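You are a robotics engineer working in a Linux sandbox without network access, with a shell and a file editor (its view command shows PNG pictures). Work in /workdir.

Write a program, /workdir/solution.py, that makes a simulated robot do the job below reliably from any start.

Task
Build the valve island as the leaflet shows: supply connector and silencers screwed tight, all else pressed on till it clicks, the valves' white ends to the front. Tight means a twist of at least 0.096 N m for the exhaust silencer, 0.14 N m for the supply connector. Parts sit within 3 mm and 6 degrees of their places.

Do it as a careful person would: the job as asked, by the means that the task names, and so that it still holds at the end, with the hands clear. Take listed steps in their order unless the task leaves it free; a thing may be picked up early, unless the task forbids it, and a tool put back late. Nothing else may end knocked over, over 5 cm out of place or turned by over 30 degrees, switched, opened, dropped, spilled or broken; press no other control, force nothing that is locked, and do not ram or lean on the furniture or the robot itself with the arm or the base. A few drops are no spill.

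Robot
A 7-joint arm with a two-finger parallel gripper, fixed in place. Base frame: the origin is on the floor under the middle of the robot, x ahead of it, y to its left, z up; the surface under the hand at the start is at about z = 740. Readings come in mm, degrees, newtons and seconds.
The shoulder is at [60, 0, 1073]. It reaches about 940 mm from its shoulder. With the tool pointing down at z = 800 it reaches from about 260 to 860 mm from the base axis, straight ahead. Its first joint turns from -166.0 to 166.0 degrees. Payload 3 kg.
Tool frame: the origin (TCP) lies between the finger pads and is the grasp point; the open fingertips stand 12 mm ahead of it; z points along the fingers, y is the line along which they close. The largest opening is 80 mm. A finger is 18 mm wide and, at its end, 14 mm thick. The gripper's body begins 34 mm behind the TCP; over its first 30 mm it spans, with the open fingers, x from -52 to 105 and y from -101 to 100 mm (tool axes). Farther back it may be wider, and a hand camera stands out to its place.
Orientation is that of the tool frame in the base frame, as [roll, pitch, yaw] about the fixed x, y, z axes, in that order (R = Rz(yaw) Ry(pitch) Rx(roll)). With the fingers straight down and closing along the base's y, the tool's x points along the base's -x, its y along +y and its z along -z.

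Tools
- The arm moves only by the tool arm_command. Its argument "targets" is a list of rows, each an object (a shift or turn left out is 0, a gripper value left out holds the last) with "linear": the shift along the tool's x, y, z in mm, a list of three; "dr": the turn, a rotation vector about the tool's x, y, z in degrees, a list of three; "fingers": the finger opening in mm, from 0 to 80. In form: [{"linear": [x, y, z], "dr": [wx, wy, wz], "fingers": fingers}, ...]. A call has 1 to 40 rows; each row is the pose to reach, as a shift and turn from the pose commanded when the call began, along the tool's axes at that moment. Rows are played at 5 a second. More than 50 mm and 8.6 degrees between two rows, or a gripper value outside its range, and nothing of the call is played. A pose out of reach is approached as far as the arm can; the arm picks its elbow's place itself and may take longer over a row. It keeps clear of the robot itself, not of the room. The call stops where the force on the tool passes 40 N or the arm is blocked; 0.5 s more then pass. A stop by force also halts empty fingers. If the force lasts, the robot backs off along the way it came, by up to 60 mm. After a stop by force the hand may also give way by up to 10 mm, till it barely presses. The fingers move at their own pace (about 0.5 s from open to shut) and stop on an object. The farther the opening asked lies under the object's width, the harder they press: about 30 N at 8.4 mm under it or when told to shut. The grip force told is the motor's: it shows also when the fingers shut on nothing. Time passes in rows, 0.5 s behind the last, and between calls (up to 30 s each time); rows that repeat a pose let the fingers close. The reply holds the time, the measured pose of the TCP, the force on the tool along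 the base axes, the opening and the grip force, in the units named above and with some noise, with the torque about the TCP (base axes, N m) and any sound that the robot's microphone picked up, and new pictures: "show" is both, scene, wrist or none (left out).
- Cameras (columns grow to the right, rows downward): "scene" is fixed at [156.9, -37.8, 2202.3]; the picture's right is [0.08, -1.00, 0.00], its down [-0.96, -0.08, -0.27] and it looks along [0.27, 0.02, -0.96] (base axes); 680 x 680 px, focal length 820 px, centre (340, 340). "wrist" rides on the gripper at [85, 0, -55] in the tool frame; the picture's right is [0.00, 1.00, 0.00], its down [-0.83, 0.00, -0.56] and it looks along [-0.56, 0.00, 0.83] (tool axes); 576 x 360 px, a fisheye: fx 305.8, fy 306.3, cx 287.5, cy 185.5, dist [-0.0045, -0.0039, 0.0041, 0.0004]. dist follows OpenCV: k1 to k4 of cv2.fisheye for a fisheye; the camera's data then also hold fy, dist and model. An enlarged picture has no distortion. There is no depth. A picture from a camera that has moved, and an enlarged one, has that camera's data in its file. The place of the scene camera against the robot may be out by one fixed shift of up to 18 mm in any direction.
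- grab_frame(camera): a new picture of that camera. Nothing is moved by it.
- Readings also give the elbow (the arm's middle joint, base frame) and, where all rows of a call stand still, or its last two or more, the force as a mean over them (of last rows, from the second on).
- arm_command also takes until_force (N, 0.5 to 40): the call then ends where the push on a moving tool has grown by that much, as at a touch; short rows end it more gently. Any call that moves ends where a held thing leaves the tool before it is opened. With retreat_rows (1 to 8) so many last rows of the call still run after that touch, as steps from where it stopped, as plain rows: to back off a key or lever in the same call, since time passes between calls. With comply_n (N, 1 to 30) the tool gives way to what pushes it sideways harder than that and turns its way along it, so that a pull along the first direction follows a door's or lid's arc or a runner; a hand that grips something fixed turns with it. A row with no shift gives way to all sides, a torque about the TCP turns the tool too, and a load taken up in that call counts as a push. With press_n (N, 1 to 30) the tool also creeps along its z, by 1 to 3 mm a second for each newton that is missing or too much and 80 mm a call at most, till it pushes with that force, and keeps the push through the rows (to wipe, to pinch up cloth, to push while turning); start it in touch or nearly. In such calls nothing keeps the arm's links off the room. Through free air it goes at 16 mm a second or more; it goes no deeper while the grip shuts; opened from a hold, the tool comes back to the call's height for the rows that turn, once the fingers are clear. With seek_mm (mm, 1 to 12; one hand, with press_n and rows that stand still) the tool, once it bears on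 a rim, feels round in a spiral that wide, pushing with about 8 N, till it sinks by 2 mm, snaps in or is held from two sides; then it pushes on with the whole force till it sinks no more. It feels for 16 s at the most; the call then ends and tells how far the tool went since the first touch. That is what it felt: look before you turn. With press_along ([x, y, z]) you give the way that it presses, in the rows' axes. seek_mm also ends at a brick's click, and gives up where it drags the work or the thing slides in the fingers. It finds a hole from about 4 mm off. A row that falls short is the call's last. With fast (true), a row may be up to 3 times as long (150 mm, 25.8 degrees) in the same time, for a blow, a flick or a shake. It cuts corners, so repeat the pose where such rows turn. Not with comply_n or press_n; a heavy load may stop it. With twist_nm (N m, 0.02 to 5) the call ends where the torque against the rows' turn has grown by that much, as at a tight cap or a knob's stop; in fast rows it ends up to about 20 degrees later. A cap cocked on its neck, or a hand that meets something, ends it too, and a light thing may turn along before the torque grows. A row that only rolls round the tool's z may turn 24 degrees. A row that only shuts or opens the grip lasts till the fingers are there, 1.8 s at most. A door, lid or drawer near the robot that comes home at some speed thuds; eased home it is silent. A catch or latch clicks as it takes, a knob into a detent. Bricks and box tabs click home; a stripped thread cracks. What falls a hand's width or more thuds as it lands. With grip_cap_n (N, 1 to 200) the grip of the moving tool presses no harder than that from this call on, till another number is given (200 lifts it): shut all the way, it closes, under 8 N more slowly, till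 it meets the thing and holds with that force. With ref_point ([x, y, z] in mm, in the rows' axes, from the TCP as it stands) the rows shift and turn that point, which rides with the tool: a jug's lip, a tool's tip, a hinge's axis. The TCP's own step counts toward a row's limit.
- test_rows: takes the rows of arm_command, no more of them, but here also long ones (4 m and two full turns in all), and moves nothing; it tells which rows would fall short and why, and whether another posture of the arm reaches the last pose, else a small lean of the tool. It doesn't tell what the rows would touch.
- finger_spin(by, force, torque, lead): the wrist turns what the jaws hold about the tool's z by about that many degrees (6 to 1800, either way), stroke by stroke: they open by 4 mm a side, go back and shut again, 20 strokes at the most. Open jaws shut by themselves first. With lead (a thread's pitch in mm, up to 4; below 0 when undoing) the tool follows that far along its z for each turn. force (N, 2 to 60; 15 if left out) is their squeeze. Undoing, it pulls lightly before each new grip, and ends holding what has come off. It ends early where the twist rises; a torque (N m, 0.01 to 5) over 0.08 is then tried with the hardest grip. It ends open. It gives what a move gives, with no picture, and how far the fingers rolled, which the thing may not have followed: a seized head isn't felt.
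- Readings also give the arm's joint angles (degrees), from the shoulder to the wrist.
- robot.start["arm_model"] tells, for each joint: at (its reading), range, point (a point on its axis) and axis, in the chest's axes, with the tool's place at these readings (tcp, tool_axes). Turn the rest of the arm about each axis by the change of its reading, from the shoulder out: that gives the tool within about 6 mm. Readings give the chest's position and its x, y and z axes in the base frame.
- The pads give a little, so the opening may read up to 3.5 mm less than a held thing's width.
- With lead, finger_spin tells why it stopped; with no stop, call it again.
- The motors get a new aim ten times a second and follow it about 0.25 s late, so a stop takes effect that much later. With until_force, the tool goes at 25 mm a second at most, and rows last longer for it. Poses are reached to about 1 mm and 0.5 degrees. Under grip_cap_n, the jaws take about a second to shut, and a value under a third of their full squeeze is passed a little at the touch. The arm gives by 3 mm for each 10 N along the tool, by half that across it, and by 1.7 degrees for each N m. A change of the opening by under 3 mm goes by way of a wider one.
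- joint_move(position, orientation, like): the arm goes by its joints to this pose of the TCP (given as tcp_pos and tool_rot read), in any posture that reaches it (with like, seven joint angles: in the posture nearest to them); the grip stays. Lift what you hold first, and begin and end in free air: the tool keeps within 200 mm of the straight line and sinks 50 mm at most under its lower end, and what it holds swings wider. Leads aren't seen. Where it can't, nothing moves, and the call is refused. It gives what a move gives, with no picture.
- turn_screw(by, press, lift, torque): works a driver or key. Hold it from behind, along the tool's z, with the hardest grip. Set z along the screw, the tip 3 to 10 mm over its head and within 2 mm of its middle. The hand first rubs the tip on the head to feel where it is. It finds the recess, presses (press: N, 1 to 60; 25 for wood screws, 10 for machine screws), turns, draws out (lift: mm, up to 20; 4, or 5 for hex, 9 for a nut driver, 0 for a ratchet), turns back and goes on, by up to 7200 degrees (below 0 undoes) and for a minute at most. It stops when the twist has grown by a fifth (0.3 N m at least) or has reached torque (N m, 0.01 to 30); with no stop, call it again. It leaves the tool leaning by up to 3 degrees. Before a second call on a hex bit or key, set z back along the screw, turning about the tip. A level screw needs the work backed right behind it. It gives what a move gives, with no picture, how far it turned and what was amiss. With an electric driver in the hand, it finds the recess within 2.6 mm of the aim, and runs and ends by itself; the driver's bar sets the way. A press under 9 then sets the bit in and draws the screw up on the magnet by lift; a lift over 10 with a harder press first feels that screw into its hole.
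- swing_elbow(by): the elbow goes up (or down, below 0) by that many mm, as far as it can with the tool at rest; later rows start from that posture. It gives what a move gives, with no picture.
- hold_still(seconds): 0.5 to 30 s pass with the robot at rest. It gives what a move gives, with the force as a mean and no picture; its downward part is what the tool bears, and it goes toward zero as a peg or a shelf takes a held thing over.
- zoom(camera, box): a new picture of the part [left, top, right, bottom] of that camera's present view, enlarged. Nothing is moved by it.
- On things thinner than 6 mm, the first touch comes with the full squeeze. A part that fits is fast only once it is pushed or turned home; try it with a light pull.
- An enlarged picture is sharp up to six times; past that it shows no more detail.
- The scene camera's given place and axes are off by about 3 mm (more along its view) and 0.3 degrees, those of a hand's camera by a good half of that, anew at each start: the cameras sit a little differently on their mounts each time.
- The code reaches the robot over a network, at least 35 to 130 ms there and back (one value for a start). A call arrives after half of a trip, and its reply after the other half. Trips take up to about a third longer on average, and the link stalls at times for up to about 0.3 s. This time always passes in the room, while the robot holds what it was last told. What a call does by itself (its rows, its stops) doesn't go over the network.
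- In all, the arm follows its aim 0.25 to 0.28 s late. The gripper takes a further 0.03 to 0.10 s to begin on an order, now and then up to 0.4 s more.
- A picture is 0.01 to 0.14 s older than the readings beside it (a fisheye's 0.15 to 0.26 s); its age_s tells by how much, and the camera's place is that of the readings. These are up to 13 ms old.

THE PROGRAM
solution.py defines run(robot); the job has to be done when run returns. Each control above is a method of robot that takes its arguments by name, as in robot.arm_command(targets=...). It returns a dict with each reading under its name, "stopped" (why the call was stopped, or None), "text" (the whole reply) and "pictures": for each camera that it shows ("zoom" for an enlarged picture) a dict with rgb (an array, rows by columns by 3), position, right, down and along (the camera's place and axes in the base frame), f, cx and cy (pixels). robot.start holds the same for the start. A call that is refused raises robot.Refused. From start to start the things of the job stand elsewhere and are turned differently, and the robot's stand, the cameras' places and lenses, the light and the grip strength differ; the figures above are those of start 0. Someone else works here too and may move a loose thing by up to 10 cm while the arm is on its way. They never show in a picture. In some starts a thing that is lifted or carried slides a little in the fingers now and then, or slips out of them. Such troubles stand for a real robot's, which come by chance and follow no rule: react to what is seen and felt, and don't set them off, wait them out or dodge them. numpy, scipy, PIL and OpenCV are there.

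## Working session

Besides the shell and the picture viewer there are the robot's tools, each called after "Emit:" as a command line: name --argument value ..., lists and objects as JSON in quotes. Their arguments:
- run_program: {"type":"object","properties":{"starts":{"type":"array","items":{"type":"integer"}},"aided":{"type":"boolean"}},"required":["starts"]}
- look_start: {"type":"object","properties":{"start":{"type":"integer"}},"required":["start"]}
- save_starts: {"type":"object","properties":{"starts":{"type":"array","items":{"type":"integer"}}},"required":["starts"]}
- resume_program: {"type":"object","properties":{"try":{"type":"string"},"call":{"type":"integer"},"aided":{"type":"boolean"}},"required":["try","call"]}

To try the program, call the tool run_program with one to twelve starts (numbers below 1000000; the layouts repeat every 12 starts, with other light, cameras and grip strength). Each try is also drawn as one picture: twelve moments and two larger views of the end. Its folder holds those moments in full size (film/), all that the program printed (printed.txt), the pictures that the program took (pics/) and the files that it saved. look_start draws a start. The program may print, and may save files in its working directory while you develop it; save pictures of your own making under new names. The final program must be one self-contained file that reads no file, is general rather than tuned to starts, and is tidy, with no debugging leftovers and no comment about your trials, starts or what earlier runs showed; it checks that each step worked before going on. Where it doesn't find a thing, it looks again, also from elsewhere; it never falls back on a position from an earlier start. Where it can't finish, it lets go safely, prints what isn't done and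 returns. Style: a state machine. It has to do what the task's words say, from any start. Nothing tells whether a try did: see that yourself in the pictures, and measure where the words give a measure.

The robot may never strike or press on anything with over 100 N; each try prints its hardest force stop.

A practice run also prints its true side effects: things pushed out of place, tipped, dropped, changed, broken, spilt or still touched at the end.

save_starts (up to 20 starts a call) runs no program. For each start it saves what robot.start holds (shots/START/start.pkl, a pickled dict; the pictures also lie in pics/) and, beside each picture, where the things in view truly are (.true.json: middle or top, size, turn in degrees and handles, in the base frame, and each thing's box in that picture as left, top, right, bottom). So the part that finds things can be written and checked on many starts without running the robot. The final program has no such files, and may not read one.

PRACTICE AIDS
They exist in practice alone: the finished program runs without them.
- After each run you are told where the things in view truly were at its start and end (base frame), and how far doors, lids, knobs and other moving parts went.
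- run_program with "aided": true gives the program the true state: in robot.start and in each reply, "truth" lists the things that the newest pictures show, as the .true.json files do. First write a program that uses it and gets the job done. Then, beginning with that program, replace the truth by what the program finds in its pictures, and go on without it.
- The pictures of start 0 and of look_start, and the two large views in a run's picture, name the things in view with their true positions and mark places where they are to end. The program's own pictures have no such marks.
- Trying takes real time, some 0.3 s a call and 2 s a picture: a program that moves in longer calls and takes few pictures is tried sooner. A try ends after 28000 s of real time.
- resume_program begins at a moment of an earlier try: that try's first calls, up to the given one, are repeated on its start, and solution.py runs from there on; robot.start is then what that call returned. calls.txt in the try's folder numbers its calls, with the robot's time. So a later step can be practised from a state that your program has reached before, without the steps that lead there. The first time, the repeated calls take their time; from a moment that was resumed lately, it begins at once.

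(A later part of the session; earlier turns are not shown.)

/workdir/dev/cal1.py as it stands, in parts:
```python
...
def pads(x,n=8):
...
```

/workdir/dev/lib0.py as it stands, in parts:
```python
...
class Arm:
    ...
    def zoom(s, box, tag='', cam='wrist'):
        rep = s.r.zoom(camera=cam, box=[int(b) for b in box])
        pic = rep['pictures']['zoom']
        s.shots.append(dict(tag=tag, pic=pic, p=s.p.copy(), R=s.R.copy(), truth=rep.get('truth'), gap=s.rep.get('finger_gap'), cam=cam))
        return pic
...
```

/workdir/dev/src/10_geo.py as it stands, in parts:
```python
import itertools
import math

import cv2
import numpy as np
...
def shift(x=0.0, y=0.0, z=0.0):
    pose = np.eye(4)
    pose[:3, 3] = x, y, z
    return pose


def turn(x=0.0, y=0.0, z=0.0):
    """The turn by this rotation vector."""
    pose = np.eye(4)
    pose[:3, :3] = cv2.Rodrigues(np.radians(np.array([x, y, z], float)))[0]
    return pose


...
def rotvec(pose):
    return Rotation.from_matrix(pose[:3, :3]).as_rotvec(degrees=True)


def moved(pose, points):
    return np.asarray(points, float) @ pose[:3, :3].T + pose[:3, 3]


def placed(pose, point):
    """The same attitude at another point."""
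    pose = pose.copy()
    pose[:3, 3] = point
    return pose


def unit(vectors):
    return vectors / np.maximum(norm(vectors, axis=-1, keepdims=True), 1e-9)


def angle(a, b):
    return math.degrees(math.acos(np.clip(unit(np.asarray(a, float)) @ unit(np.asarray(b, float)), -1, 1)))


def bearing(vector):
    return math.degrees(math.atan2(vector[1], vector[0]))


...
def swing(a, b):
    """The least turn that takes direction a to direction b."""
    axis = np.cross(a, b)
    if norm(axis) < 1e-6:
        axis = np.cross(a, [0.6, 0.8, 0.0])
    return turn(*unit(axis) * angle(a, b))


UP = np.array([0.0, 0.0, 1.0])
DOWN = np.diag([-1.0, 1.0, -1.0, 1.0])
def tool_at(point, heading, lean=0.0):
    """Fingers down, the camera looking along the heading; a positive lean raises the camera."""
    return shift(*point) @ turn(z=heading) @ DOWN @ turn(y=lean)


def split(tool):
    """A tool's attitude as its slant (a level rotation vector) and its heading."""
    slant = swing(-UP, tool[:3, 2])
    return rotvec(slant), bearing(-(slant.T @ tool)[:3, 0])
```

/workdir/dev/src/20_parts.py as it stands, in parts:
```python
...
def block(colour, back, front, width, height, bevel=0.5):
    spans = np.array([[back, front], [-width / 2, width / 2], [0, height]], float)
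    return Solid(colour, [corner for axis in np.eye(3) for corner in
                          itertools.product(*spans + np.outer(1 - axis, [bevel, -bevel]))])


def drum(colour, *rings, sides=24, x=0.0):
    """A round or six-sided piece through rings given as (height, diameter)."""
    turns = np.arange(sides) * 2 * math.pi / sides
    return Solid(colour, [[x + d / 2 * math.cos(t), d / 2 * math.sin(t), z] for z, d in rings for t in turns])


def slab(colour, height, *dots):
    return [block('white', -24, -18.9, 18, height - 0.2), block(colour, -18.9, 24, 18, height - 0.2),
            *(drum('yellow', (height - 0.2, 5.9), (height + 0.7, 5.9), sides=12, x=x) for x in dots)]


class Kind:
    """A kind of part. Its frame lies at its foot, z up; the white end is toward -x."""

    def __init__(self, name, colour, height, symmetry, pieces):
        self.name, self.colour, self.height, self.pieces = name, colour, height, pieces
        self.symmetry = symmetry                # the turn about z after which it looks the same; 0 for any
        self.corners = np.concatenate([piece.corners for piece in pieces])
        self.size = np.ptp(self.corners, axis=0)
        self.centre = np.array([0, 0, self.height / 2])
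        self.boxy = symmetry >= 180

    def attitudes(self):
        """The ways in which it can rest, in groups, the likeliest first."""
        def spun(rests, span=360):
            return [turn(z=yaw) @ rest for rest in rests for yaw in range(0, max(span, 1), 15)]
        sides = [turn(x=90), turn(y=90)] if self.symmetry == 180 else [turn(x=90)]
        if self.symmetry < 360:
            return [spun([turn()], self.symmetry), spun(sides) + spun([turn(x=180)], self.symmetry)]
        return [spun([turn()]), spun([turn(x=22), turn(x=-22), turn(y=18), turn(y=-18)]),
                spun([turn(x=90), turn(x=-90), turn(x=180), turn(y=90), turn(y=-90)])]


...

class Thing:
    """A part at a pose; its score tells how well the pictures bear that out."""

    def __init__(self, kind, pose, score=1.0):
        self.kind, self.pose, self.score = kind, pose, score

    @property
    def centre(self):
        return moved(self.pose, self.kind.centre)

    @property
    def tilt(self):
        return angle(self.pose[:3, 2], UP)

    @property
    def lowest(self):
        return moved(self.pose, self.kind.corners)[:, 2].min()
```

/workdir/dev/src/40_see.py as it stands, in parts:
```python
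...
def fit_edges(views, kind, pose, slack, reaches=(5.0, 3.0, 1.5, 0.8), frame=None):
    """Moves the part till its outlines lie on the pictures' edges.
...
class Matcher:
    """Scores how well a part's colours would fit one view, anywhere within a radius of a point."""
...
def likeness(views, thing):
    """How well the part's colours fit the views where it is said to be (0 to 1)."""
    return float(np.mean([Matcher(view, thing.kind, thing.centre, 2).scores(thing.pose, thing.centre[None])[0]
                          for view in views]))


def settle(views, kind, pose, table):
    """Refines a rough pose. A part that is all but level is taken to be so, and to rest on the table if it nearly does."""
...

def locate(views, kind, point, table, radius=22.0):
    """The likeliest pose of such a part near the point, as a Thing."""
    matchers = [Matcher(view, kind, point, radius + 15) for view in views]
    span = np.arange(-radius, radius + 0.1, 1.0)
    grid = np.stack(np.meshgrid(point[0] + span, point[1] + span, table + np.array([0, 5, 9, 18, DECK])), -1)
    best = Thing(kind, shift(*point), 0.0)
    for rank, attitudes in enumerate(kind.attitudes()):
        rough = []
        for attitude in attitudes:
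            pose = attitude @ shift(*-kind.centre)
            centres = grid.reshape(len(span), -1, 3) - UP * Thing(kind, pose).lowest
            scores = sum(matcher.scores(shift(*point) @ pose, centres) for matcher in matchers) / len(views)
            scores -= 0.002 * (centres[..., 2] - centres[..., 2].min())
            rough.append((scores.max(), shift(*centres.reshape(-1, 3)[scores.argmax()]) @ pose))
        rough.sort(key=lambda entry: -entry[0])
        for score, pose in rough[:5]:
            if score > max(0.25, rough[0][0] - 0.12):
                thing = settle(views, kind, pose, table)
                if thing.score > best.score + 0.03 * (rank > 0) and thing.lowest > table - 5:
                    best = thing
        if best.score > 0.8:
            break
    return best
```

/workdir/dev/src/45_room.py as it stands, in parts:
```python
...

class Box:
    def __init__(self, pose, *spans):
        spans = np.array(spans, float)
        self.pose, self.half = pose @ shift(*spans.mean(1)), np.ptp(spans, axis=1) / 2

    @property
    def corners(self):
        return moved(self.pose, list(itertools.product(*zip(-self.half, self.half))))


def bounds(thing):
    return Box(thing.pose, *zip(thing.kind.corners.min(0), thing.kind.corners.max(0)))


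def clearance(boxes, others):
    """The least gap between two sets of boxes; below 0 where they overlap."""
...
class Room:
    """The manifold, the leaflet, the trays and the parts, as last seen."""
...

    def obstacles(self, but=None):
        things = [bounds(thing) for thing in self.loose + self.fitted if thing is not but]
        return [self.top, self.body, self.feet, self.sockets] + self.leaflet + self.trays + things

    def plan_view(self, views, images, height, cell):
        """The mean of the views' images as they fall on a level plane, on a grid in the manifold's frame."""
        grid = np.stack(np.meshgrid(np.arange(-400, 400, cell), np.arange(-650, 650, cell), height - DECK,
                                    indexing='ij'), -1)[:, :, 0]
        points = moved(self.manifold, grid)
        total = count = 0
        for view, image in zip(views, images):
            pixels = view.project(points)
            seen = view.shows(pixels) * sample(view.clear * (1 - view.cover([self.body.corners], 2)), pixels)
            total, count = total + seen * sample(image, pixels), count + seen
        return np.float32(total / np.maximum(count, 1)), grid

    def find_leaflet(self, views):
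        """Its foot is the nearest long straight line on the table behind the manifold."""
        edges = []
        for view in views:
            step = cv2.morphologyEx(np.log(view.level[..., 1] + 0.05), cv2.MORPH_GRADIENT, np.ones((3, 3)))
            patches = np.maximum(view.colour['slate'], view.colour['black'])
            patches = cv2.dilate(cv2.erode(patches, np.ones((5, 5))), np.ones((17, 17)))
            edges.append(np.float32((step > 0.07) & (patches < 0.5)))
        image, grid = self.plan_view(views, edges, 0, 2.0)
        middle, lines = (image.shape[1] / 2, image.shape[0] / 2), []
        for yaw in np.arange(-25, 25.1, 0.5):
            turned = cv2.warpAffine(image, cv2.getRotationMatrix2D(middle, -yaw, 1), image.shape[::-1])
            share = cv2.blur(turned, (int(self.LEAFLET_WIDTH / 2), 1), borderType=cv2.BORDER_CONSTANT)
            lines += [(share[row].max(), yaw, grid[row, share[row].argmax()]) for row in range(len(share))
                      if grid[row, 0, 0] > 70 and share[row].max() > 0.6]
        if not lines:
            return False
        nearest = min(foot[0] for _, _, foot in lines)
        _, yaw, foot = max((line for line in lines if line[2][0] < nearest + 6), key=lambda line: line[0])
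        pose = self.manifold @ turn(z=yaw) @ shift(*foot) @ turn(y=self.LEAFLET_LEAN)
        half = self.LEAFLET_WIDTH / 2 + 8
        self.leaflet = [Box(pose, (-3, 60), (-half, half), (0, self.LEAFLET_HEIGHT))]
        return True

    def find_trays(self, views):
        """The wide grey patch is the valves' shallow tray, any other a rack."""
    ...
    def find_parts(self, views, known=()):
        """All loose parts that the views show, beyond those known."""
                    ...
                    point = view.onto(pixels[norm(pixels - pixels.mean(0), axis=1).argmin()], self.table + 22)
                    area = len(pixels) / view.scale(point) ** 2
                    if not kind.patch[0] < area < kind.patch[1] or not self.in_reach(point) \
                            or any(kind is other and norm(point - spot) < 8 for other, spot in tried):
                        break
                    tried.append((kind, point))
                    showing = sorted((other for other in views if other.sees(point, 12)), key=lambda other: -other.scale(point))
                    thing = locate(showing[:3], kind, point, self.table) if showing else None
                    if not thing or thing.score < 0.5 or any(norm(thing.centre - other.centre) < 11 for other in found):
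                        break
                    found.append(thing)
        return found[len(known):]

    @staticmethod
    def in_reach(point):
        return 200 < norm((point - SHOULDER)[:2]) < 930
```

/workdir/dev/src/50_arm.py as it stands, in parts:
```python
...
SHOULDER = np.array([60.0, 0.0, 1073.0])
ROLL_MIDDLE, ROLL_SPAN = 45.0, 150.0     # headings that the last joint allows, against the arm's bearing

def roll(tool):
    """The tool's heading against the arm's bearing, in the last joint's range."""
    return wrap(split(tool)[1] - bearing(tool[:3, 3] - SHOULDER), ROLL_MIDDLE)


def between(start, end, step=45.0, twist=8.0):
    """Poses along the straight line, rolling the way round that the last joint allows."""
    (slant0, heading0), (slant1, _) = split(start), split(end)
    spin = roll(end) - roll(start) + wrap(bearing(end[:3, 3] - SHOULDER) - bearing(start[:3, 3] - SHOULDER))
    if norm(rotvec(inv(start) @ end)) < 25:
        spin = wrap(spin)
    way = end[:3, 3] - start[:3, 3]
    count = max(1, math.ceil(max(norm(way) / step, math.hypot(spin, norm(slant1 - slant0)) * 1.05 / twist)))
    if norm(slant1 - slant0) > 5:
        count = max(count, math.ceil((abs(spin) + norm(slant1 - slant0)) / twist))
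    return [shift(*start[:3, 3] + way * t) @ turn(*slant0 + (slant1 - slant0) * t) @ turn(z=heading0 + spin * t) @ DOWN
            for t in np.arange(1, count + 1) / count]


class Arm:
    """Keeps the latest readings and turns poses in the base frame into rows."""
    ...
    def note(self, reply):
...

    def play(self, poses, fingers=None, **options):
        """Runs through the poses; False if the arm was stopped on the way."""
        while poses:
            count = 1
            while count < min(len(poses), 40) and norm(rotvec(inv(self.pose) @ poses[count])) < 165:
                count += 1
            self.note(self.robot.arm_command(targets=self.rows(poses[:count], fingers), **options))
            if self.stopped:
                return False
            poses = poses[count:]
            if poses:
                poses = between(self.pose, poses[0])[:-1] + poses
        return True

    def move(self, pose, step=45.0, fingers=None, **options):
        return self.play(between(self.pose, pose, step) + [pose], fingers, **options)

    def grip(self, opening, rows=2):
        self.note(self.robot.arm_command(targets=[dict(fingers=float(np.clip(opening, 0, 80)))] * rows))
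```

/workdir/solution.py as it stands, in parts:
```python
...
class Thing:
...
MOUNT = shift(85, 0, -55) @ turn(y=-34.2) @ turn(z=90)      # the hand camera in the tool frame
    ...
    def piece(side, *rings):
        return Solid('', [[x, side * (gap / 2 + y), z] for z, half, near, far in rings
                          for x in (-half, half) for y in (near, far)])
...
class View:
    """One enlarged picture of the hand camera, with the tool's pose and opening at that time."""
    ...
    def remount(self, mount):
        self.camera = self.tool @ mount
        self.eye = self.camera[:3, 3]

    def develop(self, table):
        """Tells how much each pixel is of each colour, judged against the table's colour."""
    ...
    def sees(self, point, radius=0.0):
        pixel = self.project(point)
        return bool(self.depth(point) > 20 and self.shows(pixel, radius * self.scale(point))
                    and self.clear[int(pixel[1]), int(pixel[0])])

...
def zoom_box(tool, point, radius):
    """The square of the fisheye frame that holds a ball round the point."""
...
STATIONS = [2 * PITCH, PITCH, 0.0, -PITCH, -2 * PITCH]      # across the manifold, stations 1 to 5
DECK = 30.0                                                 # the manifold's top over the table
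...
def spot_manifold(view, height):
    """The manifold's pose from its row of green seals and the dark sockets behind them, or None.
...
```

```bash
cd /workdir; python3 - <<'E'
p='dev/src/20_parts.py'; s=open(p).read()
a=s.index("class Kind"); b=s.index("class Thing")
s=s[:a]+'''@dataclass(eq=False)
class Kind:
    """A kind of part. Its frame lies at its foot, z up; a white end is toward -x."""
    name: str
    colour: str
    height: float
    symmetry: int           # the turn about z after which it looks the same; 0 for any
    pieces: list
    patch: tuple            # the least and the most of its colour that a picture shows (square mm)
    grip: float             # the TCP's height over its foot when held
    flank: tuple            # from where to where over its foot the pads may lie
    faces: list             # how it can be gripped: the tool's headings, the width, the face's half breadth
    entry: float            # the foot's height over the manifold where it first can touch
    twist: float = 0.0      # the torque to screw it tight with (N m); 0 if it is pressed on

    def __post_init__(self):
        self.corners = np.concatenate([piece.corners for piece in self.pieces])
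        self.centre = np.array([0, 0, self.height / 2])
        self.boxy = self.symmetry >= 180

    def attitudes(self):
        """The ways in which it can rest, in groups, the likeliest first."""
        def spun(rests, span=360):
            return [turn(z=yaw) @ rest for rest in rests for yaw in range(0, max(span, 1), 15)]
        sides = [turn(x=90), turn(y=90)] if self.boxy else [turn(x=90)]
        if self.symmetry < 360:
            return [spun([turn()], self.symmetry), spun(sides) + spun([turn(x=180)], self.symmetry)]
        return [spun([turn()]), spun([turn(x=22), turn(x=-22), turn(y=18), turn(y=-18)]),
                spun(sides + [turn(x=-90), turn(y=-90), turn(x=180)])]


ALL_ROUND = range(0, 360, 15)
SLAB_FACES = [((0, 180), 18, 23), ((90, 270), 48, 8)]
CONNECTOR = Kind('supply connector', 'blue', 40, 60, [
    drum('metal', (0, 11), (1.5, 13), (10, 13)), drum('metal', (10, 26.6), (28, 26.6), sides=6),
    drum('metal', (28, 20), (36, 20)), drum('blue', (36, 19), (39.4, 19), (40, 18))],
    patch=(35, 700), grip=26, flank=(10, 28), faces=[(range(0, 360, 60), 23, 5)], entry=0, twist=0.2)
SILENCER = Kind('exhaust silencer', 'brown', 45, 60, [
    drum('metal', (0, 10), (9, 10)), drum('brown', (9.4, 19.8), (15, 19.8), sides=6),
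    drum('brown', (15, 18), (42.6, 18), (45, 14.4))],
    patch=(150, 3000), grip=34, flank=(16, 42), faces=[(ALL_ROUND, 18, 0)], entry=0, twist=0.14)
COVER = Kind('blanking cover', 'green', 18, 360, slab('green', 18),
             patch=(250, 3000), grip=20, flank=(1, 17), faces=SLAB_FACES, entry=6)
SINGLE = Kind('single valve', 'blue', 32, 360, slab('blue', 32, -11.5),
              patch=(480, 9000), grip=27, flank=(1, 31), faces=SLAB_FACES, entry=6)
DOUBLE = Kind('double valve', 'red', 38, 360, slab('red', 38, -11.5, 17),
              patch=(400, 9000), grip=32, flank=(1, 37), faces=SLAB_FACES, entry=6)
COIL = Kind('solenoid coil', 'black', 34, 180, [
    block('black', -12, 12, 18, 33.4, 1.2), drum('yellow', (33.4, 6.9), (34.7, 6.9), sides=12)],
    patch=(220, 9000), grip=32, flank=(1, 32), faces=[((0, 180), 18, 10), ((90, 270), 24, 7)], entry=7)
FITTING = Kind('hose fitting', 'red', 31, 0, [
    drum('brown', (0, 7.7), (1, 8.7), (10, 8.7)), drum('white', (10, 14), (27.2, 14), (28, 13)),
    drum('red', (28, 13), (30.5, 13), (31, 12))],
    patch=(18, 400), grip=25, flank=(10, 30), faces=[(ALL_ROUND, 14, 0)], entry=0)
KINDS = [DOUBLE, SINGLE, COVER, SILENCER, COIL, CONNECTOR, FITTING]     # the larger of a colour first


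'''+s[b:]
open(p,'w').write(s)
p='dev/src/10_geo.py'; s=open(p).read()
s=s.replace("import math\n","import math\nfrom dataclasses import dataclass\n")
open(p,'w').write(s)

p='dev/src/40_see.py'; s=open(p).read()
a=s.index("def locate")
s=s[:a]+'''def rough_poses(views, kind, point, radius, attitudes, places):
    """The best fits of the part's colours among these attitudes, each at the centres that places gives for it."""
    matchers = [Matcher(view, kind, point, radius) for view in views]
    found = []
    for attitude in attitudes:
        pose = attitude @ shift(*-kind.centre)
        centres = places(pose)
        scores = sum(matcher.scores(shift(*point) @ pose, centres) for matcher in matchers) / len(views)
        scores -= 0.002 * (centres[..., 2] - centres[..., 2].min())
        found.append((scores.max(), shift(*centres.reshape(-1, 3)[scores.argmax()]) @ pose))
    found.sort(key=lambda entry: -entry[0])
    return [pose for score, pose in found[:5] if score > max(0.2, found[0][0] - 0.12)]


def locate(views, kind, point, table):
    """The likeliest pose of such a part near the point, as a Thing."""
    span = np.arange(-22, 22.1, 1.0)
    grid = np.stack(np.meshgrid(point[0] + span, point[1] + span, table + np.array([0, 5, 9, 18, DECK])), -1)
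    grid = grid.reshape(len(span), -1, 3)
    best = Thing(kind, shift(*point), 0.0)
    for rank, attitudes in enumerate(kind.attitudes()):
        bar = best.score + 0.03 * (rank > 0)
        for pose in rough_poses(views, kind, point, 37, attitudes, lambda rest: grid - UP * Thing(kind, rest).lowest):
            thing = settle(views, kind, pose, table)
            if thing.score > max(bar, best.score) and thing.lowest > table - 5:
                best = thing
        if best.score > 0.8:
            break
    return best


def locate_held(view, kind, held):
    """Where in the fingers a part is now that was held like this (its pose in the tool frame), as a Thing."""
    centre = moved(held, kind.centre)
    span = np.arange(-14, 14.1, 0.7)
    grid = moved(view.tool, centre + np.stack(np.meshgrid(span / 3, 0.0, span), -1)[0])
    attitudes = [placed(view.tool @ turn(y=tip) @ held, 0) for tip in range(-40, 41, 8)]
    starts = [view.tool @ held]
    best = Thing(kind, held, 0.0)
    for _ in range(2):
        for start in starts:
            pose, support = fit_edges([view], kind, start, [2, 0.3, 2, 0.7, 5, 0.7], (3.0, 1.5, 0.8, 0.6), view.tool)
            score = 0.6 * likeness([view], Thing(kind, pose)) + 0.6 * support
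            if score > best.score + 0.02:
                best = Thing(kind, inv(view.tool) @ pose, score)
        starts = rough_poses([view], kind, moved(view.tool, centre), 20, attitudes, lambda _: grid)[:3]
    return best
'''
open(p,'w').write(s)

p='dev/src/50_arm.py'; s=open(p).read()
s=s.replace('''def between(''','''def reach(tool):
    """How far the wrist stands from the shoulder."""
    flange = tool[:3, 3] - 207 * tool[:3, 2] - SHOULDER
    along = flange @ tool[:3, 2]
    return math.hypot(along, norm(flange - along * tool[:3, 2]) - 88)


def drawn_in(tool, by):
    """The same attitude, nearer to the robot."""
    return shift(*-by * unit((tool[:3, 3] - SHOULDER) * [1, 1, 0])) @ tool


def hand(tool, opening):
    """The fingers, the gripper's body, the camera and the wrist as boxes."""
    half = opening / 2
    boxes = [Box(tool, (-9, 9), (side * half, side * (half + 14)), (-8, 12)) for side in (-1, 1)]
    boxes += [Box(tool, (-11, 11), (side * half, side * (half + 27)), (-34, -8)) for side in (-1, 1)]
    return boxes + [Box(tool, *spans) for spans in (
        ((-23, 23), (-103, 103), (-100, -34)), ((-54, 110), (-22, 22), (-100, -48)),
        ((-33, 33), (-103, 103), (-100, -64)), ((-55, 55), (-55, 55), (-270, -100)))]


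def between(''')
s=s.replace("ROLL_MIDDLE, ROLL_SPAN","REACH = 708.0\nROLL_MIDDLE, ROLL_SPAN",1)
s=s.replace('''    def play(self''','''    def reaches(self, stops):
        """Whether the arm can go through these poses, one after the other."""
        poses = [self.pose]
        for stop in stops:
            poses += between(poses[-1], stop, 300, 30)
        return 'would fall short' not in self.robot.test_rows(targets=self.rows(poses[1:41]))

    def play(self''')
open(p,'w').write(s)
E
cat > dev/src/60_plan.py <<'E'


# ---------------------------------------------------------------- planning

@dataclass
class Plan:
    """How a part is taken and where it goes: to its seat, or to a free spot for a new grip."""
    cost: float
    hold: np.ndarray        # the tool in the part's frame
    width: float
    opening: float
    goal: np.ndarray        # the part's pose at the end
    release: float
    seated: bool


def way_out(tool):
    """Upward, along the pads."""
    return unit(UP - tool[:3, 1] * tool[2, 1])


def stance(tool, width, spares, obstacles, least):
    """What it costs to stand there with the fingers open round this width, and the best opening for it."""
    span, turned = reach(tool), roll(tool)
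    best = math.inf, width
    if span < REACH and abs(turned - ROLL_MIDDLE) < ROLL_SPAN:
        cost = 0.2 * max(0, span - 680) + 0.01 * abs(turned - 20) + 0.06 * angle(tool[:3, 2], -UP)
        for rank, spare in enumerate(spares):
            gap = clearance(hand(tool, width + spare), obstacles)
            if gap >= least:
                best = min(best, (cost + 1.5 * rank + max(0, 6 - gap), width + spare))
            if gap > 6 or gap < -12:
                break
    return best


def holds(thing):
    """The ways to grip a part as it lies: what each costs, the tool in the part's frame, the width."""
    kind, upright = thing.kind, thing.tilt < 35
    up = thing.pose[2, :3]
    for headings, width, breadth in kind.faces:
        if not kind.boxy and 35 < thing.tilt < 145:
            headings, breadth = (bearing(up), bearing(-up)), 0
        face = np.array([[u, 0, z] for u in np.linspace(-breadth, breadth, breadth + 1) for z in np.arange(*kind.flank)])
        for heading, lean in itertools.product(headings, range(-180, 180, 10)):
            attitude = turn(z=heading) @ DOWN @ turn(y=lean)
            if abs(up @ attitude[:3, 1]) > 0.45 or angle(attitude[:3, 2], -up) > (35 if upright else 62):
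                continue
            rise = unit(up - attitude[:3, 1] * (up @ attitude[:3, 1]))
            for off, lift in itertools.product((0, 3, 6) if upright else (-8, -4, 0, 4), (0,) if upright else (0, 5, 9, 12)):
                height = kind.grip + off if thing.tilt < 145 else off + 8
                hold = placed(attitude, height * UP + lift * rise)
                touch = moved(inv(hold) @ turn(z=heading), face)[:, ::2]
                touch = touch[(abs(touch[:, 0]) <= 8.5) & (touch[:, 1] >= -7.5) & (touch[:, 1] <= 11.5)]
                extent = norm(np.ptp(touch, axis=0)) if len(touch) else 0
                if extent >= 7:
                    yield 0.3 * abs(off) + 0.5 * max(0, 14 - extent) + 0.03 * abs(lean), hold, width


def plans(room, thing, seat):
    """Ways to get the part on, the best first: straight to its seat if it can be, else to a free spot."""
    kind = thing.kind
    around = room.obstacles(thing.centre, thing)
    picks = []
    for cost, hold, width in holds(thing):
        strain, opening = stance(thing.pose @ hold, width, (16, 11, 7), around, 1.5)
        if strain < math.inf:
            picks.append((cost + strain, hold, width, opening))
    picks.sort(key=lambda pick: pick[0])

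    around = room.obstacles(seat[:3, 3], thing)
    found = []
    for cost, hold, width, opening in picks[:80]:
        lean = angle(hold[:3, 2], -UP)
        if lean < (1 if kind.twist else 31):
            spins = range(0, 360, kind.symmetry) if kind.boxy else np.arange(-90, 91, 30) - split(hold)[1]
            for goal in (seat @ turn(z=spin) for spin in spins):
                strain, release = stance(goal @ hold, width, (10, 6, 3), around, 0.2)
                found.append(Plan(cost + strain + 0.1 * lean, hold, width, opening, goal, release, True))
    yield from sorted((plan for plan in found if plan.cost < 32), key=lambda plan: plan.cost)[:12]

    rests = [turn()] if thing.tilt < 145 else [turn(x=90), turn(x=-90), turn(y=90), turn(y=-90)]
    found = []
    for spot in room.free_spots(thing)[:3]:
        around = room.obstacles(spot, thing)
        for (cost, hold, width, opening), rest, yaw in itertools.product(picks[:90], rests, range(-180, 180, 30)):
            goal = placed(room.manifold, spot) @ turn(z=yaw) @ rest
            goal = shift(z=room.table - Thing(kind, goal).lowest) @ goal
            tool = goal @ hold
            if abs(tool[2, 1]) < 0.1 and angle(tool[:3, 2], -UP) < 62:
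                strain, release = stance(tool, width, (16,), around, 1.5)
                found.append(Plan(cost + strain + 0.01 * abs(yaw) * kind.boxy, hold, width, opening, goal, release, False))
        if sum(plan.cost < math.inf for plan in found) > 30:
            break
    yield from sorted((plan for plan in found if plan.cost < math.inf), key=lambda plan: plan.cost)[:60]


def aimed(point, heading, slope, distance, off=0.0):
    """The tool's pose that sets the camera so far from the point, looking down on it at this angle from the plumb.

    The point then lies by off degrees toward the top of the picture."""
    tool = tool_at((0, 0, 0), heading, 34.2 - slope - off)
    ray = moved(turn(z=heading) @ turn(y=-slope), -UP)
    return placed(tool, point - distance * ray - (tool @ MOUNT)[:3, 3])


def viewpoints(room, thing, distance=195.0):
    """Two poses from which the hand camera sees the part well, from different sides."""
    point = thing.centre
    around = room.obstacles(point, thing)
    marks = [point + UP * rise for rise in (-6, 4, 12)]
    options = []
    for heading, (slope, off) in itertools.product(range(-90, 121, 30), ((12, 12), (24, 10), (36, 0), (50, -5))):
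        tool = aimed(point, bearing(point - SHOULDER) + heading, slope, distance, off)
        if reach(tool) < REACH - 5 and clearance(hand(tool, 80), around) > 20:
            eye = (tool @ MOUNT)[:3, 3]
            hidden = np.mean([any(box.crossed(mark, eye) for box in around[1:]) for mark in marks])
            options.append((10 * hidden + abs(heading) / 60 + abs(slope - 26) / 12, tool, eye))
    pairs = [(a[0] + b[0] + 0.3 * max(0, 24 - angle(a[2] - point, b[2] - point)), a[1], b[1])
             for a, b in itertools.combinations(options, 2)]
    if not pairs:
        return viewpoints(room, thing, distance + 40) if distance < 350 else []
    return min(pairs, key=lambda pair: pair[0])[1:]


def route(room, start, end, opening, held=None):
    """Stops on a clear way: up, across and down, drawn in toward the robot where the leaflet asks for it."""
    obstacles = room.obstacles()
    best = None
    for cruise, back in ((115, 0), (150, 0), (115, 60), (150, 60), (150, 130), (200, 130), (260, 180)):
        first, last = (shift(*way_out(pose) * max(0, room.table + cruise - pose[2, 3])) @ pose for pose in (start, end))
        stops = [first] + [drawn_in(pose, back) if back and reach(pose) > 480 else pose for pose in (first, last)] + [last]
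        while max(map(reach, stops)) > REACH + 4:
            stops = [drawn_in(pose, 5) if reach(pose) > REACH + 4 else pose for pose in stops]
        poses = [pose for a, b in zip(stops, stops[1:]) for pose in between(a, b, 30, 10)]
        gap = min(clearance(hand(pose, opening) + ([bounds(Thing(held.kind, pose @ held.pose))] if held else []), obstacles)
                  for pose in poses)
        if best is None or gap > best[0] + 1:
            best = gap, stops + [end]
        if gap > 10:
            break
    return best[1]
E
python3 - <<'E'
p='/workdir/dev/src/45_room.py'; s=open(p).read()
s=s.replace('''

def bounds(''','''
    def crossed(self, a, b):
        """Whether the straight line between the two points passes through the box."""
        a, b = moved(inv(self.pose), [a, b])
        shares = (np.array([-self.half, self.half]) - a) / np.where(abs(b - a) < 1e-6, 1e-6, b - a)
        return max(shares.min(0).max(), 0) < min(shares.max(0).min(), 1)


def bounds(''')
a=s.index("    def obstacles"); b=s.index("    def plan_view")
s=s[:a]+'''    def obstacles(self, near=None, but=None):
        """All as boxes, the table first; of the parts only those near a point, if one is given."""
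        things = [bounds(thing) for thing in self.loose + self.fitted
                  if thing is not but and (near is None or norm(thing.centre - near) < 220)]
        return [self.top, self.body, self.feet, self.sockets] + self.leaflet + self.trays + things

    def free_spots(self, thing):
        """Open places on the table within easy reach, the best first."""
        obstacles, spots = self.obstacles(but=thing)[1:], []
        for x, y in itertools.product(range(-300, 100, 30), range(-420, 421, 30)):
            spot = moved(self.manifold, [x, y, -DECK])
            out = norm((spot - SHOULDER)[:2])
            if 380 < out < 640:
                gap = clearance([Box(placed(self.manifold, spot), (-1, 1), (-1, 1), (0, 60))], obstacles)
                if gap > 50:
                    spots.append((max(0, 110 - gap) + 0.4 * abs(out - 500) + 0.08 * norm(spot - thing.centre), spot))
        spots.sort(key=lambda entry: entry[0])
        best = []
        for _, spot in spots:
            if all(norm(spot - other) > 80 for other in best):
                best.append(spot)
        return best

'''+s[b:]
s=s.replace("Box(pose, (-3, 60)","Box(pose, (-5, 60)")
s=s.replace("or thing.score < 0.5 or","or thing.score < SURE or")
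s=s.replace("class Box:","SURE = 0.48     # the score from which a part counts as seen\n\n\nclass Box:")
open(p,'w').write(s)
E
cat > dev/src/80_job.py <<'E'


# ---------------------------------------------------------------- the job

@dataclass
class Step:
    kind: Kind
    place: str
    foot: tuple             # where the part's foot ends, in the manifold's frame
    done: bool = False
    tries: int = 0


def leaflet_steps():
    steps = [Step(CONNECTOR, 'the supply port', (0, 122, -10)),
             Step(SILENCER, 'the rear exhaust port', (30, -122, -9)),
             Step(SILENCER, 'the front exhaust port', (-28, -122, -9))]
    for kind, stations, x, z in ((COVER, [3], 0, 0), (SINGLE, [2, 4], 0, 0), (DOUBLE, [1, 5], 0, 0),
                                 (COIL, [1, 2, 4, 5], 40, 0), (FITTING, [1, 2, 4, 5], -41, -10)):
        steps += [Step(kind, f'station {n}', (x, STATIONS[n - 1], z)) for n in stations]
    return steps


class Job:
    """The state machine. Each state is a method that returns the next one."""
    TRIES = 12          # picks and searches that one step may take

    def __init__(self, robot):
        self.robot, self.arm = robot, Arm(robot)
        self.steps = leaflet_steps()
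        self.mount, self.table_colour, self.room = MOUNT, None, None
        self.survey_views, self.close_views, self.surveys = [], [], 0
        self.step = self.thing = self.plan = self.held = None

    def run(self):
        state, refusals = self.find_manifold, 0
        while state and refusals < 10:
            try:
                state = state()
            except self.robot.Refused as refusal:
                print('A move was refused:', refusal)
                state, refusals = self.let_go if self.table_colour is not None else None, refusals + 1
        missing = [f'{step.kind.name} on {step.place}' for step in self.steps if not step.done]
        print('Not done: ' + ', '.join(missing) if missing else 'The valve island is built.')

    # -- looking and moving

    def look(self, point=None, radius=1000.0):
        """An enlarged picture of what lies round the point, or the widest one."""
        point = moved(self.arm.pose @ MOUNT, 200 * UP) if point is None else point
        reply = self.robot.zoom(camera='wrist', box=zoom_box(self.arm.pose, point, radius))
        view = View(reply['pictures']['zoom'], self.arm.pose, self.arm.gap, self.mount)
        return view if self.table_colour is None else view.develop(self.table_colour)

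    def travel(self, pose, opening=None):
        """Goes to a pose by a clear way; False if the arm was stopped."""
        poses = [self.arm.pose]
        for stop in route(self.room, self.arm.pose, pose, max(self.arm.gap, opening or 0), self.held):
            if norm(stop - poses[-1]) > 0.01:
                poses += between(poses[-1], stop, 30 if self.held else 45)
        return self.arm.play(poses[1:] + [pose], opening)

    def overlook(self, point, heading, slope, distance):
        """A wide picture from high up."""
        pose = aimed(point, heading, slope, distance)
        while reach(pose) > REACH - 10 or clearance(hand(pose, 80), self.room.obstacles()) < 25 and reach(pose) > 400:
            pose = drawn_in(pose, 10)
        self.travel(pose, 80)
        return self.look()

    def lower(self, pose, heights, force):
        """Comes down toward a pose in steps, each making good the last one's miss; False at a touch."""
        return all(self.arm.move(shift(*way_out(pose) * height) @ pose, 5, until_force=force) for height in heights)

    def rise(self, by, **options):
        return self.arm.move(shift(*way_out(self.arm.pose) * by) @ self.arm.pose, 12, **options)

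    def release(self):
        """Takes the load off, opens the fingers and draws them off the part."""
        if self.arm.force[2] > 2:
            self.rise(0.3 * self.arm.force[2])
        self.arm.grip(self.plan.release, 3)
        self.held = None
        self.rise(35)

    @property
    def seat(self):
        return self.room.manifold @ shift(*self.step.foot)

    @property
    def gripping(self):
        return -4.5 < self.arm.gap - self.plan.width < 5

    @property
    def short(self):
        """How far the held part still stands over its goal."""
        return (self.arm.pose @ self.held.pose)[2, 3] - self.plan.goal[2, 3]

    # -- getting to know the table

    def find_manifold(self):
        scene, table = self.robot.start['pictures']['scene'], 740.0
        middle = scene['position'] + scene['along'] * (table - scene['position'][2]) / scene['along'][2]
        for side, out in itertools.product((0, 20, -20, 40, -40, 60, -60), (440, 330)):
            heading = bearing(middle - SHOULDER) + side
            self.arm.move(tool_at(moved(shift(*SHOULDER) @ turn(z=heading), [out, 0, -40]), heading, 10), fingers=80)
            manifold = spot_manifold(self.look(), table + DECK)
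            if manifold is not None:
                self.room = Room(manifold)
                return self.survey
        print('The manifold was not found.')
        return None

    def survey(self):
        """Wide pictures of the whole table, each time from other places."""
        manifold, variant = self.room.manifold, self.surveys % 3
        across = np.array([-390, -130, 130, 390] if variant == 0 else [-480, -240, 0, 240, 480])
        rows = [((-130, 19, 330), (110, 29, 360)), ((-230, 12, 330), (50, 14, 330)), ((-170, 22, 360), (170, 26, 380))][variant]
        heading = bearing(manifold[:3, 0]) + (0, 35, -35)[variant]
        self.survey_views = [self.overlook(moved(manifold, [x, y * way, -20]), heading, slope, distance)
                             for (x, slope, distance), way in zip(rows, (1, -1)) for y in across]
        self.surveys += 1
        if self.table_colour is not None:
            return self.take_stock
        self.table_colour = np.median([view.rgb[100:300].reshape(-1, 3) for view in self.survey_views[:4]], (0, 1))
        self.room.find_leaflet([view.develop(self.table_colour) for view in self.survey_views])
        return self.calibrate

    def calibrate(self):
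        """Measures the manifold's pose and the camera's mount: by sight from all sides, the height by a light touch."""
        manifold, views = self.room.manifold, []
        for side, heading, slope in ((-70, 0, 14), (0, 75, 34), (70, 0, 14), (0, 0, 49), (0, -75, 34)):
            pose = aimed(moved(manifold, [0, side, 0]), bearing(manifold[:3, 0]) + heading, slope, 200)
            if clearance(hand(pose, 80), self.room.obstacles()) > 15:
                self.travel(pose, 80)
                views.append(self.look(manifold[:3, 3], 95))
        views += [view for view in self.survey_views if view.sees(manifold[:3, 3])]
        self.mount, manifold, miss = calibrate(views, manifold)
        if miss > 0.7:
            self.table_colour = None
            return self.find_manifold if self.surveys < 3 else None
        touch = tool_at(moved(manifold, [-5, 97, 12]), bearing(manifold[:3, 0]))
        self.travel(shift(z=25) @ touch, 0)
        if not self.lower(touch, (7,), 3) or not self.arm.move(shift(z=-7) @ touch, 0.7, until_force=3):
            self.arm.play([self.arm.pose] * 5, press_n=3)
            height = self.arm.point[2] - 12
            if abs(height - manifold[2, 3]) < 5:
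                self.mount, manifold, _ = calibrate(views, shift(z=height - manifold[2, 3]) @ manifold, felt=True)
        self.rise(30)
        self.room = Room(manifold)
        for view in self.survey_views:
            view.remount(self.mount)
        return self.take_stock

    def take_stock(self):
        room, views = self.room, self.survey_views
        if not room.leaflet and not room.find_leaflet(views) and self.surveys < 3:
            return self.survey
        room.find_trays(views)
        room.loose = room.find_parts(views)
        self.survey_views = []
        return self.next_step

    # -- one part

    def next_step(self):
        self.step = next((step for step in self.steps if not step.done and step.tries < self.TRIES), None)
        if not self.step:
            return self.inspect
        things = [thing for thing in self.room.loose if thing.kind is self.step.kind]
        self.step.tries += 1 if things else 3
        if not things:
            return self.survey
        self.thing = min(things, key=lambda thing: norm(thing.centre - self.seat[:3, 3]) + 400 * thing.failures)
        return self.examine

    def examine(self):
        """Looks at the part closely from two sides, and at what stands round it."""
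        room, old = self.room, self.thing
        self.close_views = []
        for pose in viewpoints(room, old):
            self.travel(pose, 80)
            self.close_views.append(self.look(old.centre, 65))
        room.loose.remove(old)
        if not self.close_views:
            return self.next_step
        self.thing = locate(self.close_views, old.kind, old.centre, room.table)
        if min(likeness([view], self.thing) for view in self.close_views) < 0.25 or self.thing.score < SURE \
                or any(norm(self.thing.centre - other.centre) < 11 for other in room.fitted):
            self.thing = old
            return self.search
        self.thing.failures = old.failures
        room.update(self.close_views, self.thing)
        return self.choose_grip

    def search(self):
        """Looks round the place where a part was lost."""
        point = placed(self.thing.pose, self.thing.centre * [1, 1, 0] + UP * self.room.table)[:3, 3]
        heading = bearing(point - SHOULDER)
        self.room.update([self.overlook(point, heading + side, 20, 300) for side in (-40, 40)])
        return self.next_step

    def choose_grip(self):
        for self.plan in plans(self.room, self.thing, self.seat):
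            tools = self.thing.pose @ self.plan.hold, self.plan.goal @ self.plan.hold
            if self.arm.reaches([shift(z=rise) @ tool for tool in tools for rise in (40, 0, 40)]):
                return self.pick
        self.thing.failures += 1
        return self.next_step

    def pick(self):
        arm, room, thing, plan = self.arm, self.room, self.thing, self.plan
        thing.failures += 1
        tool = thing.pose @ plan.hold
        if not self.travel(shift(*way_out(tool) * 40) @ tool, plan.opening):
            return self.let_go
        view = self.look(thing.centre, 42)
        if likeness([view], thing) < 0.3:
            return self.examine
        pose, _ = fit_edges(self.close_views + [view] * 2, thing.kind, thing.pose, [1, 1, 0.3, 0.3, 0.3, 2 * thing.kind.boxy + 0.01], (1.5, 0.8))
        thing.pose = pose
        if not self.lower(thing.pose @ plan.hold, (16, 7, 0), 7):
            return self.let_go
        arm.grip(0, 3)
        if not self.gripping:
            return self.let_go
        self.held = self.feel_hold()
        room.loose.remove(thing)
        self.rise(14, until_force=15)
        if not self.gripping or arm.stopped:
            room.loose.append(thing)
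            return self.let_go
        return self.carry

    def feel_hold(self):
        """The part's pose in the fingers, which have centred and squared it, made exact by a picture."""
        tool, kind, hold = self.arm.pose, self.thing.kind, self.plan.hold
        held = inv(tool) @ self.thing.pose
        held = swing(held[:3, :3] @ hold[:3, 1], [0, 1, 0]) @ held
        held = shift(y=-held[1, 3]) @ held
        view = self.look(moved(tool @ held, kind.centre), 36)
        way = way_out(tool)
        frame = tool.copy()
        frame[:3, :3] = np.column_stack([np.cross(tool[:3, 1], way), tool[:3, 1], way])
        pose, _ = fit_edges([view], kind, tool @ held, [0.5, 0.1, 0.05, 0.2, 0.3, 0.2], (1.5, 0.8, 0.6), frame)
        self.as_seen = locate_held(view, kind, inv(tool) @ pose)
        return Thing(kind, inv(tool) @ pose)

    def check_hold(self):
        """Follows a part that has slid in the fingers; False if it no longer sits well enough."""
        kind = self.held.kind
        seen = locate_held(self.look(moved(self.arm.pose @ self.held.pose, kind.centre), 36), kind, self.as_seen.pose)
        slide = seen.pose @ inv(self.as_seen.pose)
        if norm(seen.centre - self.as_seen.centre) > 0.8 or abs(rotvec(slide)[1]) > 2:
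            self.held, self.as_seen = Thing(kind, slide @ self.held.pose), seen
        return seen.score > 0.3

    def carry(self):
        tool = self.plan.goal @ inv(self.held.pose)
        above = shift(z=55 if self.plan.seated else 30) @ tool
        if not self.travel(above) or not self.gripping:
            return self.let_go
        self.check_hold()
        if not self.plan.seated:
            return self.set_down
        return self.screw if self.held.kind.twist else self.press

    def line_up(self):
        """Brings the part down to just over its seat; False if it touched something on the way."""
        tool = self.plan.goal @ inv(self.held.pose)
        entry = self.held.kind.entry - self.step.foot[2]
        return self.lower(tool, entry + np.array([20, 12, 6, 2]), 6) and self.gripping

    def sink(self, depth, force):
        """Goes straight down till the part stands this far over its goal or the push has grown to the force."""
        self.arm.move(shift(z=depth) @ self.plan.goal @ inv(self.held.pose), 1.2, until_force=force)

    def feel_in(self, force):
        self.arm.play([self.arm.pose] * 2, press_n=force, seek_mm=3, press_along=(-self.arm.pose[2, :3]).tolist())

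    def press(self):
        arm = self.arm
        if not self.line_up():
            return self.let_go
        arm.heard = ''
        self.sink(-4, 12)
        if 'snap' not in arm.heard and self.gripping:
            self.feel_in(18)
        if 'snap' not in arm.heard:
            return self.let_go
        self.release()
        return self.confirm

    def screw(self):
        arm, kind = self.arm, self.held.kind
        if not self.line_up():
            return self.let_go
        self.sink(1, 5)
        if self.short > 7.5:
            self.feel_in(8)
        if self.short > 7.5 or not self.gripping:
            return self.let_go
        for _ in range(9):
            arm.note(self.robot.finger_spin(by=360, force=15, torque=kind.twist, lead=1.5))
            if arm.stopped:
                break
        tight = 'torque' in arm.stopped
        self.held = None
        arm.grip(self.plan.width + 16)
        self.rise(35)
        return self.confirm if tight else self.search

    def set_down(self):
        tool = self.plan.goal @ inv(self.held.pose)
        if self.lower(tool, (14, 6), 4):
            self.sink(-3, 3)
        thing = Thing(self.held.kind, self.arm.pose @ self.held.pose)
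        self.release()
        self.room.loose.append(thing)
        self.thing = thing
        self.step.tries += 1
        return self.examine if self.step.tries < self.TRIES else self.next_step

    def let_go(self):
        """After a mishap: backs off, puts down what the fingers still hold, and looks for the part again."""
        arm = self.arm
        if self.held and self.gripping:
            self.rise(40, until_force=15)
            spots = self.room.free_spots(Thing(self.held.kind, arm.pose @ self.held.pose))
            if spots and self.plan.seated and self.gripping:
                self.plan.goal, self.plan.seated = placed(self.plan.goal, spots[0]), False
                self.plan.release = self.plan.width + 16
                return self.carry
        lost = self.held and Thing(self.held.kind, arm.pose @ self.held.pose)
        self.held = None
        if self.plan:
            arm.grip(self.plan.opening, 3)
        self.rise(40)
        if lost:
            self.thing = lost
            return self.search
        return self.next_step

    def seen_seated(self, views, step):
        """Whether the pictures show the step's part in its place."""
        seat = self.room.manifold @ shift(*step.foot)
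        starts = [seat @ turn(z=spin) for spin in ((0, 20, 40) if step.kind.twist else (0,))]
        pose, support = max((fit_edges(views, step.kind, start, [1, 1, 1, 1, 1, 8 if step.kind.twist else 1], (2.5, 1.5, 0.8))
                             for start in starts), key=lambda fit: fit[1])
        thing = Thing(step.kind, pose, support)
        thing.score = 0.6 * likeness(views, thing) + 0.6 * support
        return thing if norm(pose[:3, 3] - seat[:3, 3]) < 2.5 and thing.score > 0.35 else None

    def confirm(self):
        self.thing = Thing(self.step.kind, self.seat)
        self.arm.grip(60)
        if not self.seen_seated([self.look(self.thing.centre, 42)], self.step):
            return self.search
        self.step.done = True
        self.room.fitted.append(self.thing)
        return self.next_step

    def inspect(self):
        """A last look at the whole island, which leaves the hand clear of it."""
        manifold = self.room.manifold
        self.overlook(manifold[:3, 3], bearing(manifold[:3, 0]), 25, 330)
        return None


def run(robot):
    Job(robot).run()
E
python3 - <<'E'
p='/workdir/dev/src/20_parts.py'; s=open(p).read()
s=s.replace("        self.kind, self.pose, self.score = kind, pose, score\n","        self.kind, self.pose, self.score = kind, pose, score\n        self.failures = 0\n")
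open(p,'w').write(s)
p='/workdir/dev/src/45_room.py'; s=open(p).read()
s=s.replace('''    @staticmethod
    def in_reach''','''    def update(self, views, sure=None):
        """Takes in new pictures: drops the parts that they plainly don't show, and adds those that are new."""
        def gone(thing):
            if sure and norm(thing.centre - sure.centre) < 11:
                return True
            around = self.obstacles(thing.centre, thing)[1:]
            showing = [view for view in views if view.sees(thing.centre, 25)
                       and not any(box.crossed(thing.centre, view.eye) for box in around)]
            return bool(showing) and max(likeness([view], thing) for view in showing) < 0.3

        self.loose = [thing for thing in self.loose if not gone(thing)] + ([sure] if sure else [])
        self.loose += self.find_parts(views, self.loose)

    @staticmethod
    def in_reach''')
open(p,'w').write(s)
E
cat > dev/dbg.py <<'E'


# ================= development logging
import pickle, time
_S = dict(shots=[], t=0.0, truth=None, state='', job=None)
def _f(a, n=1): return np.round(np.asarray(a, float), n).tolist()
def _log(*a): print(f"{_S['t']:6.0f}", *a)
def _true(kind, point):
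    c = [t for t in (_S['truth'] or []) if t['name'] == kind.name]
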